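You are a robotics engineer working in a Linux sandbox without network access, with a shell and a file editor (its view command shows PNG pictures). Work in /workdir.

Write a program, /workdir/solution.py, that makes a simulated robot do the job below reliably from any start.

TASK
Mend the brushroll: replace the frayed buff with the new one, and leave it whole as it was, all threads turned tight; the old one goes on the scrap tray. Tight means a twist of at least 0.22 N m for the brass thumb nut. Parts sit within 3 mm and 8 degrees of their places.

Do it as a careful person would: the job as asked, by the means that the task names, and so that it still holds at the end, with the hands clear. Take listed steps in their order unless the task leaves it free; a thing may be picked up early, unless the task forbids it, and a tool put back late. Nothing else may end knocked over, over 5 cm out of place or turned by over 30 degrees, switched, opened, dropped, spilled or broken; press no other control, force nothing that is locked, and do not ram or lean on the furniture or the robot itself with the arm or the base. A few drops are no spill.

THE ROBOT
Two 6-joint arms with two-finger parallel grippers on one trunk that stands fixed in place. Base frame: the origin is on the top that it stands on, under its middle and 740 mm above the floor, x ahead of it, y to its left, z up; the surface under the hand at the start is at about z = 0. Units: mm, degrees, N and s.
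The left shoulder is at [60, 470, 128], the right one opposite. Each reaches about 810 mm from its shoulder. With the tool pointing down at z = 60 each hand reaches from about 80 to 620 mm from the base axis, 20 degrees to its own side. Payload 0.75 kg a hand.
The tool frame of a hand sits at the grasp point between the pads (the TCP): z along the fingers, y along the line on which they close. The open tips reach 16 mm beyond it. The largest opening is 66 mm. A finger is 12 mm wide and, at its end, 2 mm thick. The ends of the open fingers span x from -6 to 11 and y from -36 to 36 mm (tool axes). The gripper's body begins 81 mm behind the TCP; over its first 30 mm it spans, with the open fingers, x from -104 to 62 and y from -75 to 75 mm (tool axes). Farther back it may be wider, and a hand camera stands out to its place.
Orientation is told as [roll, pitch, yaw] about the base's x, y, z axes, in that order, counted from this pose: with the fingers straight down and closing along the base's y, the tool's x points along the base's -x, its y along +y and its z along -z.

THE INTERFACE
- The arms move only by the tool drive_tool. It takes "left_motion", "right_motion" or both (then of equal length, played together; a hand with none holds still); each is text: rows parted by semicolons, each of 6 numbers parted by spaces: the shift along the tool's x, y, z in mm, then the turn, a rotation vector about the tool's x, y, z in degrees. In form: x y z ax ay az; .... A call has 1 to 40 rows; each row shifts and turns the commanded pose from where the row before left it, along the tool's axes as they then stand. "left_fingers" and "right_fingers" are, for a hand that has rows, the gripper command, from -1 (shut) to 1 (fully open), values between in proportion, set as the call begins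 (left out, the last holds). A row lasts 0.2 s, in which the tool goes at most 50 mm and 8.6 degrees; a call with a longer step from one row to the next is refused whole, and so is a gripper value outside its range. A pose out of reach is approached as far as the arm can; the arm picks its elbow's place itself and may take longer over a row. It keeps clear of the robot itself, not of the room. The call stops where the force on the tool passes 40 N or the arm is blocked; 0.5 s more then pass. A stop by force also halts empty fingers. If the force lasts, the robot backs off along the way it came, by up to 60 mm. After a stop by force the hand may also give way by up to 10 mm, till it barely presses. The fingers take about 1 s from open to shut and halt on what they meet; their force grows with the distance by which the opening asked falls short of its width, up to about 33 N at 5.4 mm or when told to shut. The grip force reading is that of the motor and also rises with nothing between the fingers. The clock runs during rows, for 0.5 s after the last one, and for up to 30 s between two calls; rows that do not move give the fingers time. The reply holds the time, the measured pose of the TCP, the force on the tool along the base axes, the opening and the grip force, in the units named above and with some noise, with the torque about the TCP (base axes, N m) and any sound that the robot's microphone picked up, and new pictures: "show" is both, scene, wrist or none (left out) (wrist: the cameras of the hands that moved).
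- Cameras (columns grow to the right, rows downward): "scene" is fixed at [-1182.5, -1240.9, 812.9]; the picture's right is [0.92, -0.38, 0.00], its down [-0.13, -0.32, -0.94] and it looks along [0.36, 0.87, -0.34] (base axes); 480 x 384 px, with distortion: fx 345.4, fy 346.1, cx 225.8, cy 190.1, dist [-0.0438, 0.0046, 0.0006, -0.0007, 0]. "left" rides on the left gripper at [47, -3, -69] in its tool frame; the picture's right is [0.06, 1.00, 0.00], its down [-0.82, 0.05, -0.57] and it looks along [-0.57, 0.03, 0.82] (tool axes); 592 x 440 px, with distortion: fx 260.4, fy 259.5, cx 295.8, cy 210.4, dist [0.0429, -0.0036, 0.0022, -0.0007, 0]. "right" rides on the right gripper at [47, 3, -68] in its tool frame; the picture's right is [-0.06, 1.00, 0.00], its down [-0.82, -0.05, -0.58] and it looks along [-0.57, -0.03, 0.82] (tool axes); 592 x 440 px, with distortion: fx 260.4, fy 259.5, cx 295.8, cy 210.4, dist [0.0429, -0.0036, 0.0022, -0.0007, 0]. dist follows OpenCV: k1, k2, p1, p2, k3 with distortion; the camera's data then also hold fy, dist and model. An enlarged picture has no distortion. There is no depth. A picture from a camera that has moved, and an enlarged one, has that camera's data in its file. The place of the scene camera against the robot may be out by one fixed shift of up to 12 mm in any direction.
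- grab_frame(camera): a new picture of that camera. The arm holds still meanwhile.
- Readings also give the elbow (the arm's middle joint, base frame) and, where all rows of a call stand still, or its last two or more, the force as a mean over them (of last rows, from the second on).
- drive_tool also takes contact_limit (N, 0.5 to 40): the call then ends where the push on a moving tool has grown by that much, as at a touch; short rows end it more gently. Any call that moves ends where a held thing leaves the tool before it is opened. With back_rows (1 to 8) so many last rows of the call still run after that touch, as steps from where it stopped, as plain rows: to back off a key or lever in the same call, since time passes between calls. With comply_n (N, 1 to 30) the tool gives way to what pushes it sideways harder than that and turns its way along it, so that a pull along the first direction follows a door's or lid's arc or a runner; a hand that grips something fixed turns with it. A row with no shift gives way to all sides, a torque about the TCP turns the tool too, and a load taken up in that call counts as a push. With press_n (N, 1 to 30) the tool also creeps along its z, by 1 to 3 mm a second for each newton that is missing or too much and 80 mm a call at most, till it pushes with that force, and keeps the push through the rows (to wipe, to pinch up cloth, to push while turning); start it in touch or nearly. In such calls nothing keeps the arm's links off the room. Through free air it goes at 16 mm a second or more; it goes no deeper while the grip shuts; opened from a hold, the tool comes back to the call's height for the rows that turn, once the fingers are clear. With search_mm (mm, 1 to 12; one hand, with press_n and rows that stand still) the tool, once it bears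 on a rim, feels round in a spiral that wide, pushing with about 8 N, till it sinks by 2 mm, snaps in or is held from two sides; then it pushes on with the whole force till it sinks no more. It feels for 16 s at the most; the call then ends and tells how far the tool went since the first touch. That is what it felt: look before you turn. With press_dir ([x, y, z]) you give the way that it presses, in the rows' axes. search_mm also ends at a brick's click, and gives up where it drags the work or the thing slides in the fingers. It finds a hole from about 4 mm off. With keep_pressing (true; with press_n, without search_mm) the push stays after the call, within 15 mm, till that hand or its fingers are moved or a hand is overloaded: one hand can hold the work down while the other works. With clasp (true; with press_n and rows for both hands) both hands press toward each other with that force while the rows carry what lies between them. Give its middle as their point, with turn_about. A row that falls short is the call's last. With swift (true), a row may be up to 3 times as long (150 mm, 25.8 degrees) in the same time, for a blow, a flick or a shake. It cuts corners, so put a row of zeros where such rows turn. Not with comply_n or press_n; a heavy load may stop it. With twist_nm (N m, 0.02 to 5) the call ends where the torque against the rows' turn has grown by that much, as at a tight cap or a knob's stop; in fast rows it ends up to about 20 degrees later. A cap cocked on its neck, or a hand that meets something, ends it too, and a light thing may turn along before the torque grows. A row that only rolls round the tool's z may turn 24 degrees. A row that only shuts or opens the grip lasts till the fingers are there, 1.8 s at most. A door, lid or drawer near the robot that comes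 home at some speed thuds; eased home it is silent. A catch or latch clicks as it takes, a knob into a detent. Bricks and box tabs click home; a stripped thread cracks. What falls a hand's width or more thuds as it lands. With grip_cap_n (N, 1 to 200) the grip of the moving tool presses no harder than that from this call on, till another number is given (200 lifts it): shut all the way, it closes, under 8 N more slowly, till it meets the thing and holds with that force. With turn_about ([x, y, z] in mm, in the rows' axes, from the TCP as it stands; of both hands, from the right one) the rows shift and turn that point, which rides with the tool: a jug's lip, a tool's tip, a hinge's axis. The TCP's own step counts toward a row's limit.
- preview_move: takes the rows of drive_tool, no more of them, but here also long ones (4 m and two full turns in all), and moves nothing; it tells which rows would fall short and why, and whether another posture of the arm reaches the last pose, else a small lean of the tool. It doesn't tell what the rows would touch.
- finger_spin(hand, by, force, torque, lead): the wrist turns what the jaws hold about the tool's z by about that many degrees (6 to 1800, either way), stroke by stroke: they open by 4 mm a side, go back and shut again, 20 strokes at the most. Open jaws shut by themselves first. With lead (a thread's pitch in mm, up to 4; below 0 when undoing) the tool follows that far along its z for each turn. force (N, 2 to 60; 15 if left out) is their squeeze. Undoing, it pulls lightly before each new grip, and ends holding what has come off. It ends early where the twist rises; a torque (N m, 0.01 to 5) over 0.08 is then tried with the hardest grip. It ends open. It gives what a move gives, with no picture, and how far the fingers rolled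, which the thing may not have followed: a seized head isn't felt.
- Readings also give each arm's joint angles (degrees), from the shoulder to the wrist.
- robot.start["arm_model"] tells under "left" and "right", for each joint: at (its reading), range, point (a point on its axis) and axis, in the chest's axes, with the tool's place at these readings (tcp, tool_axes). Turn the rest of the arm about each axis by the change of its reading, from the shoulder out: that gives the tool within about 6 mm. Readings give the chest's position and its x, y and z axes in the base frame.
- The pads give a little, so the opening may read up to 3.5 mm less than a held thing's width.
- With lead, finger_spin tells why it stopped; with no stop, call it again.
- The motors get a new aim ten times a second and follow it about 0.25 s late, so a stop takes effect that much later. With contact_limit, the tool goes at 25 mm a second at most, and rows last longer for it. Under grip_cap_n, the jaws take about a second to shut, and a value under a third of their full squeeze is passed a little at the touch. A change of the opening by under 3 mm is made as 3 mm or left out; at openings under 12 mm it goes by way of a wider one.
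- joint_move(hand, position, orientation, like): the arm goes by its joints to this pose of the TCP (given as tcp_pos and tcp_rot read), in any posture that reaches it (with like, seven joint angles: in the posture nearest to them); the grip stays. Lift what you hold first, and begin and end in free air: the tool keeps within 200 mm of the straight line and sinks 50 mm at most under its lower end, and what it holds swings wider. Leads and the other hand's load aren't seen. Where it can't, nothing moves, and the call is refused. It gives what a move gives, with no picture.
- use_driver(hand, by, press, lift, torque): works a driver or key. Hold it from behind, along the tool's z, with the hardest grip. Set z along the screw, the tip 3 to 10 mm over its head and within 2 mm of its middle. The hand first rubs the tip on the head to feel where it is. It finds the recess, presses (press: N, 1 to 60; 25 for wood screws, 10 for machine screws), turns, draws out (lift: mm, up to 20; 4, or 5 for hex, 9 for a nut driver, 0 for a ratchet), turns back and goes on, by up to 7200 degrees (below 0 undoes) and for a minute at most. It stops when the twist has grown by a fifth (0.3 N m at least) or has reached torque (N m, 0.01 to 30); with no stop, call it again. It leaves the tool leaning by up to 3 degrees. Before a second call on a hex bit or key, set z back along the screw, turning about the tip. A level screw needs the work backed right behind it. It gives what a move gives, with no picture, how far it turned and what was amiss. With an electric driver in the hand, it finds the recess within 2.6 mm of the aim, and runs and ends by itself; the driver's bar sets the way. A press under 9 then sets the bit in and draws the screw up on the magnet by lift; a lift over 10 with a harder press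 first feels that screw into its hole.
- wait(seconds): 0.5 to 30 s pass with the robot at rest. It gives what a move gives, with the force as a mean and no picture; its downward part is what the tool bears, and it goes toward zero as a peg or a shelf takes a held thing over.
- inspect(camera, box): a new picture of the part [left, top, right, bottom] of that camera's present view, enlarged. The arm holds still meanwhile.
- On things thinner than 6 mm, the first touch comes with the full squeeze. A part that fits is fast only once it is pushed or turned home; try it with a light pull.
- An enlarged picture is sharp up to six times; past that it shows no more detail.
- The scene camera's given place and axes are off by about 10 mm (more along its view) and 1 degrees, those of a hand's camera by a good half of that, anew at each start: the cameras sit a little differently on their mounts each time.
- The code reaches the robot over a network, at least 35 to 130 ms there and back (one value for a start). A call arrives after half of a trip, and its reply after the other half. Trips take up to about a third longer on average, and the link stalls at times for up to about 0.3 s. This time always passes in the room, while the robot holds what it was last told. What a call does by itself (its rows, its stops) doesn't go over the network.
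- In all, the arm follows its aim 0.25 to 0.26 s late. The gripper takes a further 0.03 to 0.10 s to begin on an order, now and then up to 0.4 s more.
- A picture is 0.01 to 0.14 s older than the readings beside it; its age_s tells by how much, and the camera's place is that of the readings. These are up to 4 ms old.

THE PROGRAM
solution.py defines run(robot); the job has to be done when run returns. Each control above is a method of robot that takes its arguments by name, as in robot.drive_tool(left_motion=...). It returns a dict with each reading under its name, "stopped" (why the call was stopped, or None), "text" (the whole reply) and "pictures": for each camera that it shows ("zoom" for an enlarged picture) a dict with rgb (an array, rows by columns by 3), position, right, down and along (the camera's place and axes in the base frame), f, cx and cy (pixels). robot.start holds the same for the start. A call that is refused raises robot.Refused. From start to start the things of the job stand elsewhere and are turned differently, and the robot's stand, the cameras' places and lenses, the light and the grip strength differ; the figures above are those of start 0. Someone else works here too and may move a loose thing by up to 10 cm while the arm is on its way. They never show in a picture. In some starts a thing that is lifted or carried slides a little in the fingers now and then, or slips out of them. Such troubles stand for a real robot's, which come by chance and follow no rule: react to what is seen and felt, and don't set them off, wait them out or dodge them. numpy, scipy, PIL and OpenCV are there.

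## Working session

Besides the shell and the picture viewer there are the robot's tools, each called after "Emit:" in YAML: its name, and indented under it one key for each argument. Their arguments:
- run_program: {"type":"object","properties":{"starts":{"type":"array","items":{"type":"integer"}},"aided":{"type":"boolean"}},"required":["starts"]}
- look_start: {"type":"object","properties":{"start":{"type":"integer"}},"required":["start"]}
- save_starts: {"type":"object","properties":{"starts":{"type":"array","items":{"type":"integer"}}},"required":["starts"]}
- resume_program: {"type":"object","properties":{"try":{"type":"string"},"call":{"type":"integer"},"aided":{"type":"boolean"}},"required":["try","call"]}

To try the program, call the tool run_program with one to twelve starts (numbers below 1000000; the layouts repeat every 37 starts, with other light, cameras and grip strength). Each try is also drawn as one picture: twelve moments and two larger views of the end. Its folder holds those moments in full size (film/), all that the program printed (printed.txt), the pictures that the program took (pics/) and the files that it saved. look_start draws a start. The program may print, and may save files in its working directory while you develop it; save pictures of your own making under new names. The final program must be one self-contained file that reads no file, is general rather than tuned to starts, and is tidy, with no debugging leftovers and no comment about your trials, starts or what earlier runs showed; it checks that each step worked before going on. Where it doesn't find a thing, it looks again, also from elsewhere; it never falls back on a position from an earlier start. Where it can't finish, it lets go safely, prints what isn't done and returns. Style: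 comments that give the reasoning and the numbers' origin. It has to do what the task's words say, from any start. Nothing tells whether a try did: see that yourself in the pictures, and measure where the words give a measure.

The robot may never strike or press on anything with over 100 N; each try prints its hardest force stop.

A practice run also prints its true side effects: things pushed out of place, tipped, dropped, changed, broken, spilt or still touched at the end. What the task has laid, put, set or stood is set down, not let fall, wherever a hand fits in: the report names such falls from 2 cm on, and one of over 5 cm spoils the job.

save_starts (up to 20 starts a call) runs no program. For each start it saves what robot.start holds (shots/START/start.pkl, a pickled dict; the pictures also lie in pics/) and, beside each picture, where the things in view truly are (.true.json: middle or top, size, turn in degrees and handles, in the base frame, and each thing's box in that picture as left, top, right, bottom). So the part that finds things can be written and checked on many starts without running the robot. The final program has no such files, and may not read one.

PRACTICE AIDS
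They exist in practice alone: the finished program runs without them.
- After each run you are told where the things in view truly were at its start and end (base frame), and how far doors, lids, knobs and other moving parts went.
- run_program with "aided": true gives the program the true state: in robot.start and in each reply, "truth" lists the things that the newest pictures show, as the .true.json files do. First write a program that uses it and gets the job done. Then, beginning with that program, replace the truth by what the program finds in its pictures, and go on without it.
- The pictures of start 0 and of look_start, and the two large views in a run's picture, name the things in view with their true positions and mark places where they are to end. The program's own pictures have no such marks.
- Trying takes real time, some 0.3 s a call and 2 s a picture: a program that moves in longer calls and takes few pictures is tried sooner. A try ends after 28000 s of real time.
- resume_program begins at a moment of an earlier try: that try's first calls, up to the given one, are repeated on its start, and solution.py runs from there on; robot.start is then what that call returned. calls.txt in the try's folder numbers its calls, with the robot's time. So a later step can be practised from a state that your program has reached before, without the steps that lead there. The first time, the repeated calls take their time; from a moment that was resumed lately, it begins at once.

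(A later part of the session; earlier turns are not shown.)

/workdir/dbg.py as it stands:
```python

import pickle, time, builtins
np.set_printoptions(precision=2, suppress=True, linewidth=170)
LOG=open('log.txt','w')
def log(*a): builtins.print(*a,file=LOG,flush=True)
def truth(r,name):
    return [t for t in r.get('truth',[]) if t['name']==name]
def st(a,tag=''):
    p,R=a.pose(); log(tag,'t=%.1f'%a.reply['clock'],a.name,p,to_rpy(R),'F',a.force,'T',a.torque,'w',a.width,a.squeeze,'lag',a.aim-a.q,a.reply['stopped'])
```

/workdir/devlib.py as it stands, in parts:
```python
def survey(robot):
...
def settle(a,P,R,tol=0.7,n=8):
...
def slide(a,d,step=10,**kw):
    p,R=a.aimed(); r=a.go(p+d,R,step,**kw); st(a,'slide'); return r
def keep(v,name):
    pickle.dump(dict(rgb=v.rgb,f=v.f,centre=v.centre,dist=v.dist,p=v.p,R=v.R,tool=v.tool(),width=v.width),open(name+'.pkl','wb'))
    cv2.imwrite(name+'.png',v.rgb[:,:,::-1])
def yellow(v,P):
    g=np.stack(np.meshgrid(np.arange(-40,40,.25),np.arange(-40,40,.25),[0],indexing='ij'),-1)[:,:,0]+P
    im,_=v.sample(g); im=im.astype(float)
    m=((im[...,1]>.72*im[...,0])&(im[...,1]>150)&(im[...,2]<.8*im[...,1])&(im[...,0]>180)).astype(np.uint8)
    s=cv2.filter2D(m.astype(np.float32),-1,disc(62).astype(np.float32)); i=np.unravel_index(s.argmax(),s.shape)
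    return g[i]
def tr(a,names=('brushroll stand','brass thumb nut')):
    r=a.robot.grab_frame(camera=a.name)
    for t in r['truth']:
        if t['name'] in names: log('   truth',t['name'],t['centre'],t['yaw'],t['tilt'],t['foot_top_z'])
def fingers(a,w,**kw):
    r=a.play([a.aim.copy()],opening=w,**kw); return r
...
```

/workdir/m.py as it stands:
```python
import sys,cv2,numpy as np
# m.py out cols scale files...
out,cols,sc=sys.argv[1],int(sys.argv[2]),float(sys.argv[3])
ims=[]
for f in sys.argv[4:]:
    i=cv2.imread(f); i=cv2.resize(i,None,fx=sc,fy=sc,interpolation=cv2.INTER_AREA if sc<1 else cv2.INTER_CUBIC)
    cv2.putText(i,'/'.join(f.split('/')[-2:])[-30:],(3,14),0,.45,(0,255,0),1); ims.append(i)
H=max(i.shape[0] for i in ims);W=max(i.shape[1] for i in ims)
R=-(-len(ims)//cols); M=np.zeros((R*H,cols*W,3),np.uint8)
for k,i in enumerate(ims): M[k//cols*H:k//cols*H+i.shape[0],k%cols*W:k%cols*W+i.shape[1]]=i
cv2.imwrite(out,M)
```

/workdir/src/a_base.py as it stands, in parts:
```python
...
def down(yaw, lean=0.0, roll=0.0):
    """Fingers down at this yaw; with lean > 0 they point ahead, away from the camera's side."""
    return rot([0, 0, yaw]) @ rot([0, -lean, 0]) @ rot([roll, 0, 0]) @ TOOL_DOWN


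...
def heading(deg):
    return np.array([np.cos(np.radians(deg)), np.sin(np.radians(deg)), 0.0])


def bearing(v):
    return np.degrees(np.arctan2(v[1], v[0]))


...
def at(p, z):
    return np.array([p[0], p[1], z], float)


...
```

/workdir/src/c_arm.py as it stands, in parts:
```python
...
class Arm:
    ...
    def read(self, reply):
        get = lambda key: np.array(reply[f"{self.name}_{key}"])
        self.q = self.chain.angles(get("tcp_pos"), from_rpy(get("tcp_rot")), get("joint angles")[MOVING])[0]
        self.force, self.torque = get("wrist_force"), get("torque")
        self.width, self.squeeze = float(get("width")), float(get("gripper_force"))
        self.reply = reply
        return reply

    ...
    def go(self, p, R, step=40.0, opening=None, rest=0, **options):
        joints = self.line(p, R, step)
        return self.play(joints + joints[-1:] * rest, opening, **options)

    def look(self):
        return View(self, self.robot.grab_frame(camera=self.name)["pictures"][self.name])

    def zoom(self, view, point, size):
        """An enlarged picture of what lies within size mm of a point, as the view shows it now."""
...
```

Emit:
run_program:
  starts: [11,14,22,26,29,30,31,32,35]
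  aided: true

```text
start 11: the program ran to its end; ended at 7 s after 8 calls; force stops 0; side effects: none; picture: runs/011_start11/film.png
truly, at the start (base frame, mm): brushroll stand middle [249.0, 141.0, 66.0], turned -102.0 degrees; scrap tray middle [188.0, -167.0, 12.0], turned 176.0 degrees; forest cut-out middle [422.0, 405.0, 58.0], turned -96.0 degrees; fir cut-out middle [340.0, 444.0, 59.0], turned -96.0 degrees; moose cut-out middle [251.0, 400.0, 41.0], turned -96.0 degrees; brushroll leaflet middle [533.0, 101.0, 133.0], turned -91.0 degrees; shortbread middle [306.0, -488.0, 10.0], turned -11.0 degrees; gift box leaflet middle [517.0, -353.0, 133.0], turned 84.0 degrees; flameless candle middle [454.0, 573.0, 23.0], turned -96.0 degrees; slotted scene base middle [327.0, 616.0, 15.0], turned -96.0 degrees; forest scene leaflet middle [610.0, 588.0, 133.0], turned -96.0 degrees
truly, at the end (base frame, mm): brushroll stand middle [249.0, 141.0, 66.0], turned -102.0 degrees; black bristle ring middle [248.0, 141.0, 42.0], turned -102.0 degrees; black bristle ring middle [249.0, 141.0, 60.0], turned -102.0 degrees; buff middle [213.0, 175.0, 11.0], turned -97.0 degrees; tan bristle ring middle [249.0, 141.0, 96.0], turned -102.0 degrees; clamping flange middle [250.0, 141.0, 111.0], turned -102.0 degrees; brass thumb nut middle [250.0, 140.0, 126.0], turned -102.0 degrees; frayed buff middle [249.0, 141.0, 78.0], turned -102.0 degrees; scrap tray middle [188.0, -167.0, 12.0], turned 176.0 degrees; moose cut-out middle [251.0, 400.0, 41.0], turned -96.0 degrees; shortbread middle [306.0, -488.0, 10.0], turned -11.0 degrees; gift box leaflet middle [517.0, -353.0, 133.0], turned 84.0 degrees; fir cut-out middle [340.0, 444.0,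 59.0], turned -96.0 degrees; forest cut-out middle [422.0, 405.0, 58.0], turned -96.0 degrees; brushroll leaflet middle [533.0, 101.0, 133.0], turned -91.0 degrees

start 14: the program ran to its end; ended at 6 s after 6 calls; force stops 0; side effects: none; picture: runs/011_start14/film.png
truly, at the start (base frame, mm): brushroll stand middle [199.0, -19.0, 65.0], turned -115.0 degrees; black bristle ring middle [199.0, -19.0, 40.0], turned -115.0 degrees; black bristle ring middle [199.0, -19.0, 58.0], turned -115.0 degrees; buff middle [330.0, 357.0, 43.0], turned 93.0 degrees; tan bristle ring middle [199.0, -19.0, 94.0], turned -115.0 degrees; clamping flange middle [199.0, -19.0, 109.0], turned -115.0 degrees; frayed buff middle [199.0, -19.0, 76.0], turned -115.0 degrees; scrap tray middle [345.0, -274.0, 12.0], turned 43.0 degrees; brushroll leaflet middle [526.0, 30.0, 133.0], turned -88.0 degrees; forest cut-out middle [396.0, 340.0, 58.0], turned -92.0 degrees; moose cut-out middle [232.0, 321.0, 41.0], turned -92.0 degrees; fir cut-out middle [312.0, 371.0, 59.0], turned -92.0 degrees; gift box leaflet middle [547.0, -412.0, 133.0], turned 88.0 degrees
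truly, at the end (base frame, mm): brushroll stand middle [199.0, -19.0, 65.0], turned -115.0 degrees; black bristle ring middle [199.0, -19.0, 40.0], turned -115.0 degrees; black bristle ring middle [199.0, -19.0, 58.0], turned -115.0 degrees; buff middle [330.0, 357.0, 43.0], turned 93.0 degrees; tan bristle ring middle [199.0, -19.0, 94.0], turned -115.0 degrees; frayed buff middle [199.0, -19.0, 76.0], turned -115.0 degrees; scrap tray middle [345.0, -274.0, 12.0], turned 43.0 degrees; fir cut-out middle [312.0, 371.0, 59.0], turned -92.0 degrees; moose cut-out middle [232.0, 321.0, 41.0], turned -92.0 degrees; forest cut-out middle [396.0, 340.0, 58.0], turned -92.0 degrees; slotted scene base middle [294.0, 542.0, 15.0], turned -92.0 degrees; flameless candle middle [423.0, 507.0, 23.0], turned -92.0 degrees; forest scene leaflet middle [578.0, 532.0, 133.0], turned -92.0 degrees; gift box leaflet middle [547.0, -412.0, 133.0], turned 88.0 degrees; shortbread middle [345.0, -561.0, 10.0], turned -7.0 degrees; brushroll leaflet middle [526.0, 30.0, 133.0], turned -88.0 degrees

start 22: the program ran to its end; ended at 18 s after 10 calls; force stops 0; side effects: none; picture: runs/011_start22/film.png
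truly, at the start (base frame, mm): brushroll stand middle [251.0, 100.0, 67.0], turned -93.0 degrees; black bristle ring middle [250.0, 100.0, 42.0], turned -93.0 degrees; black bristle ring middle [251.0, 100.0, 60.0], turned -93.0 degrees; tan bristle ring middle [252.0, 100.0, 96.0], turned -93.0 degrees; clamping flange middle [252.0, 99.0, 111.0], turned -93.0 degrees; brass thumb nut middle [252.0, 99.0, 126.0], turned -93.0 degrees; frayed buff middle [251.0, 100.0, 78.0], turned -93.0 degrees; scrap tray middle [240.0, -256.0, 12.0], turned -41.0 degrees; brushroll leaflet middle [506.0, 110.0, 133.0], turned -98.0 degrees; forest cut-out middle [408.0, 401.0, 58.0], turned -96.0 degrees; fir cut-out middle [327.0, 440.0, 59.0], turned -96.0 degrees; moose cut-out middle [237.0, 398.0, 41.0], turned -96.0 degrees; gift box leaflet middle [492.0, -359.0, 133.0], turned 84.0 degrees; green gift box right front ear middle [651.0, -146.0, 2.0], turned to -0.0 degrees (shut 90.0, open 0.0); flameless candle middle [442.0, 568.0, 23.0], turned -96.0 degrees; green gift box right side middle [639.0, -248.0, 2.0], turned to 0.0 degrees (shut 90.0, open 0.0)
truly, at the end (base frame, mm): brushroll stand middle [251.0, 100.0, 67.0], turned -93.0 degrees; black bristle ring middle [250.0, 100.0, 42.0], turned -93.0 degrees; black bristle ring middle [251.0, 100.0, 60.0], turned -93.0 degrees; tan bristle ring middle [252.0, 100.0, 96.0], turned -93.0 degrees; clamping flange middle [252.0, 99.0, 111.0], turned -93.0 degrees; brass thumb nut middle [252.0, 99.0, 126.0], turned -93.0 degrees; frayed buff middle [251.0, 100.0, 78.0], turned -93.0 degrees; scrap tray middle [240.0, -256.0, 12.0], turned -41.0 degrees; gift box leaflet middle [492.0, -359.0, 133.0], turned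 84.0 degrees; shortbread middle [280.0, -490.0, 10.0], turned -11.0 degrees; brushroll leaflet middle [506.0, 110.0, 133.0], turned -98.0 degrees; moose cut-out middle [237.0, 398.0, 41.0], turned -96.0 degrees; forest cut-out middle [408.0, 401.0, 58.0], turned -96.0 degrees; fir cut-out middle [327.0, 440.0, 59.0], turned -96.0 degrees
truly, parts that move: green gift box right front ear turns from 90 (shut) to 0 (open) degrees: -0 at the start, -0 to -0 on the way, -0 at the end; green gift box right side turns from 90 (shut) to 0 (open) degrees: 0 at the start, 0 to 0 on the way, 0 at the end

start 26: the program ran to its end; ended at 18 s after 10 calls; force stops 0; side effects: none; picture: runs/011_start26/film.png
truly, at the start (base frame, mm): brushroll stand middle [321.0, 9.0, 66.0], turned -99.0 degrees; black bristle ring middle [321.0, 9.0, 41.0], turned -99.0 degrees; black bristle ring middle [321.0, 9.0, 59.0], turned -99.0 degrees; tan bristle ring middle [321.0, 9.0, 95.0], turned -99.0 degrees; clamping flange middle [321.0, 9.0, 110.0], turned -99.0 degrees; brass thumb nut middle [321.0, 8.0, 125.0], turned -99.0 degrees; frayed buff middle [321.0, 9.0, 77.0], turned -99.0 degrees; scrap tray middle [216.0, -197.0, 12.0], turned 151.0 degrees; brushroll leaflet middle [554.0, 185.0, 133.0], turned -86.0 degrees; gift box leaflet middle [552.0, -294.0, 133.0], turned 90.0 degrees; moose cut-out middle [207.0, 426.0, 41.0], turned -90.0 degrees; forest cut-out middle [377.0, 450.0, 58.0], turned -90.0 degrees; shortbread middle [357.0, -450.0, 10.0], turned -4.0 degrees; green gift box right side middle [684.0, -166.0, 2.0], turned to 0.0 degrees (shut 90.0, open 0.0)
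truly, at the end (base frame, mm): brushroll stand middle [321.0, 8.0, 66.0], turned -99.0 degrees; black bristle ring middle [321.0, 9.0, 42.0], turned -99.0 degrees; black bristle ring middle [321.0, 8.0, 60.0], turned -99.0 degrees; tan bristle ring middle [321.0, 7.0, 96.0], turned -99.0 degrees; clamping flange middle [322.0, 7.0, 110.0], turned -99.0 degrees; brass thumb nut middle [322.0, 7.0, 126.0], turned -99.0 degrees; frayed buff middle [321.0, 8.0, 78.0], turned -99.0 degrees; scrap tray middle [216.0, -197.0, 12.0], turned 151.0 degrees; shortbread middle [357.0, -450.0, 10.0], turned -4.0 degrees; gift box leaflet middle [552.0, -294.0, 133.0], turned 90.0 degrees; brushroll leaflet middle [554.0, 185.0, 133.0], turned -86.0 degrees
truly, parts that move: green gift box right side turns from 90 (shut) to 0 (open) degrees: 0 at the start, 0 to 0 on the way, 0 at the end; green gift box right front ear turns from 90 (shut) to 0 (open) degrees: -0 at the start, -0 to -0 on the way, -0 at the end

start 29: the program ran to its end; ended at 8 s after 6 calls; force stops 0; side effects: none; picture: runs/011_start29/film.png
truly, at the start (base frame, mm): brushroll stand middle [270.0, -20.0, 65.0], turned -157.0 degrees; black bristle ring middle [270.0, -20.0, 40.0], turned -157.0 degrees; black bristle ring middle [270.0, -20.0, 58.0], turned -157.0 degrees; buff middle [343.0, 752.0, 27.0], turned -11.0 degrees; tan bristle ring middle [270.0, -20.0, 94.0], turned -157.0 degrees; clamping flange middle [270.0, -20.0, 109.0], turned -157.0 degrees; brass thumb nut middle [270.0, -20.0, 124.0], turned -157.0 degrees; frayed buff middle [270.0, -20.0, 76.0], turned -157.0 degrees; scrap tray middle [229.0, -213.0, 12.0], turned -107.0 degrees;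 gift box leaflet middle [530.0, -314.0, 133.0], turned 88.0 degrees; brushroll leaflet middle [527.0, 181.0, 133.0], turned -90.0 degrees; shortbread middle [329.0, -463.0, 10.0], turned -7.0 degrees; green gift box right side middle [667.0, -192.0, 2.0], turned to 0.0 degrees (shut 90.0, open 0.0); green gift box right front ear middle [670.0, -89.0, 2.0], turned to -0.0 degrees (shut 90.0, open 0.0); moose cut-out middle [213.0, 419.0, 41.0], turned -92.0 degrees
truly, at the end (base frame, mm): brushroll stand middle [270.0, -20.0, 65.0], turned -157.0 degrees; black bristle ring middle [270.0, -20.0, 40.0], turned -157.0 degrees; black bristle ring middle [270.0, -20.0, 58.0], turned -157.0 degrees; buff middle [343.0, 752.0, 27.0], turned -11.0 degrees; tan bristle ring middle [270.0, -20.0, 94.0], turned -157.0 degrees; clamping flange middle [270.0, -20.0, 109.0], turned -157.0 degrees; brass thumb nut middle [270.0, -20.0, 124.0], turned -157.0 degrees; frayed buff middle [270.0, -20.0, 76.0], turned -157.0 degrees; scrap tray middle [229.0, -213.0, 12.0], turned -107.0 degrees; slotted scene base middle [275.0, 639.0, 15.0], turned -92.0 degrees; flameless candle middle [404.0, 605.0, 23.0], turned -92.0 degrees; forest scene leaflet middle [559.0, 631.0, 133.0], turned -92.0 degrees; shortbread middle [329.0, -463.0, 10.0], turned -7.0 degrees; gift box leaflet middle [530.0, -314.0, 133.0], turned 88.0 degrees; forest cut-out middle [384.0, 436.0, 58.0], turned -92.0 degrees; moose cut-out middle [213.0, 419.0, 41.0], turned -92.0 degrees
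truly, parts that move: green gift box right side turns from 90 (shut) to 0 (open) degrees: 0 at the start, 0 to 0 on the way, 0 at the end; green gift box right front ear turns from 90 (shut) to 0 (open) degrees: -0 at the start, -0 to -0 on the way, -0 at the end

start 30: the program ran to its end; ended at 11 s after 6 calls; force stops 0; side effects: none; picture: runs/011_start30/film.png
truly, at the start (base frame, mm): brushroll stand middle [226.0, 92.0, 67.0], turned -63.0 degrees; black bristle ring middle [226.0, 91.0, 43.0], turned -63.0 degrees; black bristle ring middle [226.0, 91.0, 61.0], turned -63.0 degrees; buff middle [236.0, 54.0, 12.0], turned -90.0 degrees; tan bristle ring middle [225.0, 93.0, 96.0], turned -63.0 degrees; clamping flange middle [225.0, 93.0, 111.0], turned -63.0 degrees; brass thumb nut middle [225.0, 94.0, 127.0], turned -63.0 degrees; frayed buff middle [225.0, 92.0, 79.0], turned -63.0 degrees; scrap tray middle [142.0, -122.0, 12.0], turned -20.0 degrees; forest cut-out middle [383.0, 333.0, 58.0], turned -90.0 degrees; fir cut-out middle [298.0, 363.0, 59.0], turned -90.0 degrees; brushroll leaflet middle [513.0, 48.0, 133.0], turned -91.0 degrees; flameless candle middle [398.0, 503.0, 23.0], turned -90.0 degrees; slotted scene base middle [268.0, 533.0, 15.0], turned -90.0 degrees; forest scene leaflet middle [552.0, 533.0, 133.0], turned -90.0 degrees
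truly, at the end (base frame, mm): brushroll stand middle [226.0, 92.0, 67.0], turned -63.0 degrees; black bristle ring middle [226.0, 91.0, 43.0], turned -63.0 degrees; black bristle ring middle [226.0, 91.0, 61.0], turned -63.0 degrees; buff middle [236.0, 54.0, 12.0], turned -90.0 degrees; tan bristle ring middle [225.0, 93.0, 96.0], turned -63.0 degrees; clamping flange middle [225.0, 93.0, 111.0], turned -63.0 degrees; brass thumb nut middle [225.0, 94.0, 127.0], turned -63.0 degrees; frayed buff middle [225.0, 92.0, 79.0], turned -63.0 degrees; scrap tray middle [142.0, -122.0, 12.0], turned -20.0 degrees; brushroll leaflet middle [513.0, 48.0, 133.0], turned -91.0 degrees; moose cut-out middle [213.0, 311.0, 41.0], turned -90.0 degrees; gift box leaflet middle [552.0, -412.0, 133.0], turned 90.0 degrees; shortbread middle [355.0, -567.0, 10.0], turned -5.0 degrees; forest cut-out middle [383.0, 333.0, 58.0], turned -90.0 degrees; fir cut-out middle [298.0, 363.0, 59.0], turned -90.0 degrees

start 31: the program ran to its end; ended at 9 s after 8 calls; force stops 0; side effects: none; picture: runs/011_start31/film.png
truly, at the start (base frame, mm): brushroll stand middle [209.0, 78.0, 66.0], turned -111.0 degrees; black bristle ring middle [209.0, 79.0, 42.0], turned -111.0 degrees; black bristle ring middle [209.0, 79.0, 60.0], turned -111.0 degrees; tan bristle ring middle [210.0, 78.0, 96.0], turned -111.0 degrees; frayed buff middle [209.0, 78.0, 78.0], turned -111.0 degrees; scrap tray middle [303.0, -195.0, 12.0], turned 10.0 degrees; brushroll leaflet middle [528.0, 95.0, 133.0], turned -92.0 degrees; forest cut-out middle [385.0, 366.0, 58.0], turned -90.0 degrees; fir cut-out middle [300.0, 396.0, 59.0], turned -90.0 degrees; gift box leaflet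 middle [549.0, -381.0, 133.0], turned 90.0 degrees; green gift box right front ear middle [684.0, -152.0, 2.0], turned to -0.0 degrees (shut 90.0, open 0.0)
truly, at the end (base frame, mm): brushroll stand middle [209.0, 78.0, 66.0], turned -111.0 degrees; black bristle ring middle [209.0, 79.0, 42.0], turned -111.0 degrees; black bristle ring middle [209.0, 79.0, 60.0], turned -111.0 degrees; buff middle [175.0, 119.0, 11.0], turned -66.0 degrees; tan bristle ring middle [210.0, 78.0, 96.0], turned -111.0 degrees; clamping flange middle [210.0, 77.0, 111.0], turned -111.0 degrees; brass thumb nut middle [210.0, 77.0, 126.0], turned -111.0 degrees; frayed buff middle [209.0, 78.0, 78.0], turned -111.0 degrees; scrap tray middle [303.0, -195.0, 12.0], turned 10.0 degrees; fir cut-out middle [300.0, 396.0, 59.0], turned -90.0 degrees; shortbread middle [351.0, -534.0, 10.0], turned -5.0 degrees; gift box leaflet middle [549.0, -381.0, 133.0], turned 90.0 degrees; forest cut-out middle [385.0, 366.0, 58.0], turned -90.0 degrees; brushroll leaflet middle [528.0, 95.0, 133.0], turned -92.0 degrees
truly, parts that move: green gift box right front ear turns from 90 (shut) to 0 (open) degrees: -0 at the start, -0 to -0 on the way, -0 at the end

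start 32: the program ran to its end; ended at 17 s after 10 calls; force stops 0; side effects: none; picture: runs/011_start32/film.png
truly, at the start (base frame, mm): brushroll stand middle [186.0, 164.0, 67.0], turned -67.0 degrees; black bristle ring middle [185.0, 165.0, 42.0], turned -67.0 degrees; tan bristle ring middle [186.0, 163.0, 96.0], turned -67.0 degrees; frayed buff middle [186.0, 163.0, 78.0], turned -67.0 degrees; scrap tray middle [206.0, -116.0, 12.0], turned 98.0 degrees; fir cut-out middle [286.0, 457.0, 59.0], turned -89.0 degrees; forest cut-out middle [371.0, 429.0, 58.0], turned -89.0 degrees; moose cut-out middle [202.0, 402.0, 41.0], turned -89.0 degrees; flameless candle middle [382.0, 599.0, 23.0], turned -89.0 degrees; shortbread middle [368.0, -472.0, 10.0], turned -3.0 degrees; forest scene leaflet middle [535.0, 633.0, 133.0], turned -89.0 degrees; slotted scene base middle [251.0, 626.0, 15.0], turned -89.0 degrees; gift box leaflet middle [560.0, -311.0, 133.0], turned 91.0 degrees; brushroll leaflet middle [488.0, 133.0, 133.0], turned -81.0 degrees
truly, at the end (base frame, mm): brushroll stand middle [186.0, 164.0, 67.0], turned -67.0 degrees; black bristle ring middle [185.0, 165.0, 42.0], turned -67.0 degrees; black bristle ring middle [186.0, 164.0, 60.0], turned -67.0 degrees; tan bristle ring middle [186.0, 163.0, 96.0], turned -67.0 degrees; clamping flange middle [186.0, 162.0, 111.0], turned -67.0 degrees; brass thumb nut middle [186.0, 162.0, 127.0], turned -67.0 degrees; frayed buff middle [186.0, 163.0, 78.0], turned -67.0 degrees; scrap tray middle [206.0, -116.0, 12.0], turned 98.0 degrees; shortbread middle [368.0, -472.0, 10.0], turned -3.0 degrees; moose cut-out middle [202.0, 402.0, 41.0], turned -89.0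 degrees; brushroll leaflet middle [488.0, 133.0, 133.0], turned -81.0 degrees; gift box leaflet middle [560.0, -311.0, 133.0], turned 91.0 degrees; fir cut-out middle [286.0, 457.0, 59.0], turned -89.0 degrees; forest cut-out middle [371.0, 429.0, 58.0], turned -89.0 degrees

start 35: the program ran to its end; ended at 10 s after 6 calls; force stops 0; side effects: none; picture: runs/011_start35/film.png
truly, at the start (base frame, mm): brushroll stand middle [188.0, -56.0, 74.0], turned -82.0 degrees; buff middle [228.0, 22.0, 10.0], turned -30.0 degrees; scrap tray middle [392.0, -379.0, 12.0], turned 121.0 degrees; fir cut-out middle [305.0, 343.0, 59.0], turned -86.0 degrees; slotted scene base middle [262.0, 511.0, 15.0], turned -86.0 degrees; flameless candle middle [394.0, 490.0, 23.0], turned -86.0 degrees; forest cut-out middle [392.0, 319.0, 58.0], turned -86.0 degrees; forest scene leaflet middle [545.0, 531.0, 133.0], turned -86.0 degrees; gift box leaflet middle [614.0, -412.0, 133.0], turned 94.0 degrees; shortbread middle [429.0, -580.0, 10.0], turned -1.0 degrees
truly, at the end (base frame, mm): brushroll stand middle [188.0, -56.0, 74.0], turned -82.0 degrees; black bristle ring middle [189.0, -53.0, 50.0], turned -82.0 degrees; black bristle ring middle [188.0, -55.0, 67.0], turned -82.0 degrees; buff middle [228.0, 22.0, 10.0], turned -30.0 degrees; tan bristle ring middle [186.0, -60.0, 103.0], turned -82.0 degrees; clamping flange middle [185.0, -62.0, 118.0], turned -82.0 degrees; brass thumb nut middle [184.0, -64.0, 133.0], turned -82.0 degrees; frayed buff middle [187.0, -57.0, 85.0], turned -82.0 degrees; scrap tray middle [392.0, -379.0, 12.0], turned 121.0 degrees; fir cut-out middle [305.0, 343.0, 59.0], turned -86.0 degrees; forest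 cut-out middle [392.0, 319.0, 58.0], turned -86.0 degrees; slotted scene base middle [262.0, 511.0, 15.0], turned -86.0 degrees; flameless candle middle [394.0, 490.0, 23.0], turned -86.0 degrees; brushroll leaflet middle [579.0, 61.0, 133.0], turned -87.0 degrees; forest scene leaflet middle [545.0, 531.0, 133.0], turned -86.0 degrees
```

```bash
cd /workdir; for d in runs/011_*; do echo $d $(cat $d/log.txt); done; sed -i "s#f.split('/')\[-3::2\]#f.split('/')[-2:]#" m.py; python3 m.py m1.png 3 .8 runs/011_*/b1.png
```

```text
runs/011_start11 {'name': 'buff', 'centre': [213.0, 175.0, 11.0], 'size': [53.0, 53.0, 18.0], 'yaw': -97.0, 'tilt': 4, 'foot_top_z': [0.0, 22.0]}
runs/011_start14 {'name': 'buff', 'centre': [330.0, 357.0, 43.0], 'size': [53.0, 53.0, 18.0], 'yaw': 93.0, 'tilt': 88, 'foot_top_z': [5.0, 80.0]}
runs/011_start22 no buff
runs/011_start26 no buff
runs/011_start29 {'name': 'buff', 'centre': [343.0, 752.0, 27.0], 'size': [53.0, 53.0, 18.0], 'yaw': -11.0, 'tilt': 90, 'foot_top_z': [-10.0, 64.0]}
runs/011_start30 {'name': 'buff', 'centre': [236.0, 54.0, 12.0], 'size': [53.0, 53.0, 18.0], 'yaw': -90.0, 'tilt': 7, 'foot_top_z': [-1.0, 25.0]}
runs/011_start31 {'name': 'buff', 'centre': [175.0, 119.0, 11.0], 'size': [53.0, 53.0, 18.0], 'yaw': -66.0, 'tilt': 4, 'foot_top_z': [-1.0, 22.0]}
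runs/011_start32 no buff
runs/011_start35 {'name': 'buff', 'centre': [228.0, 22.0, 10.0], 'size': [53.0, 53.0, 18.0], 'yaw': -30.0, 'tilt': 3, 'foot_top_z': [0.0, 21.0]}
```

View /workdir/m1.png

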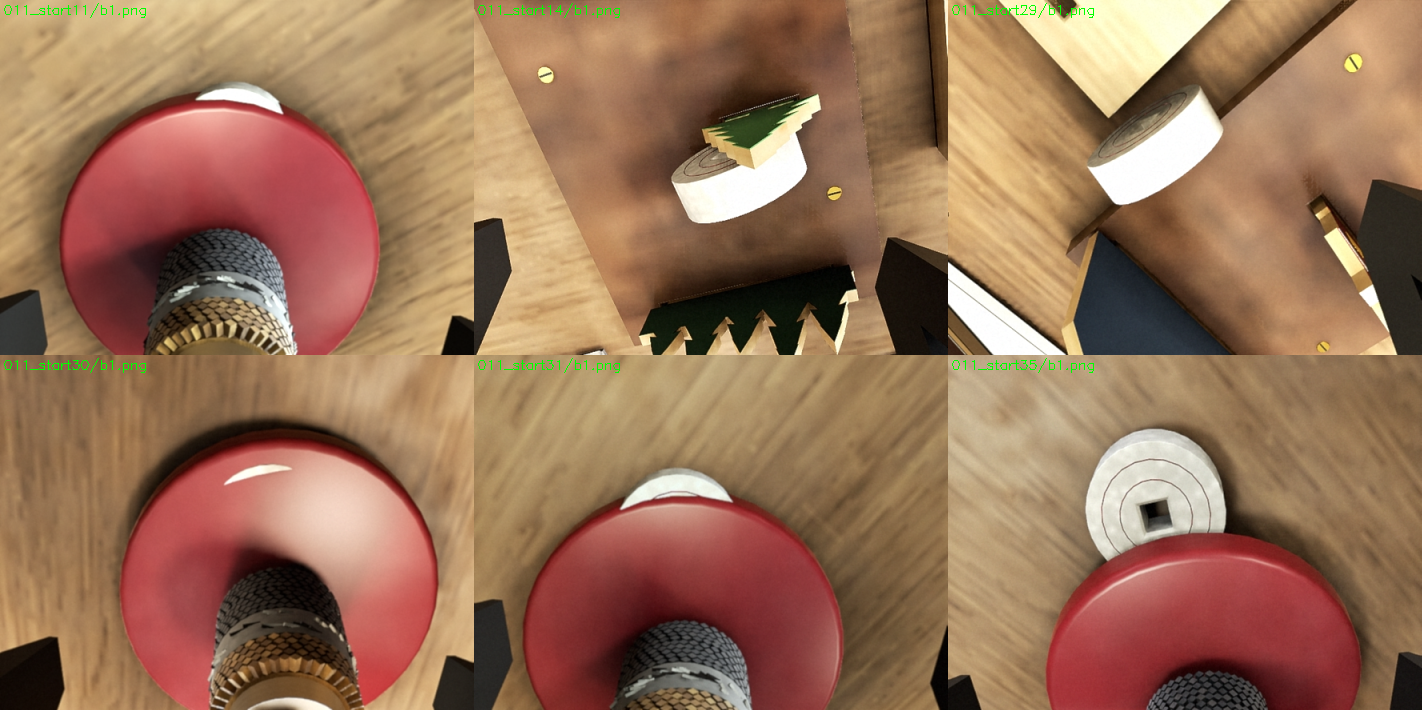

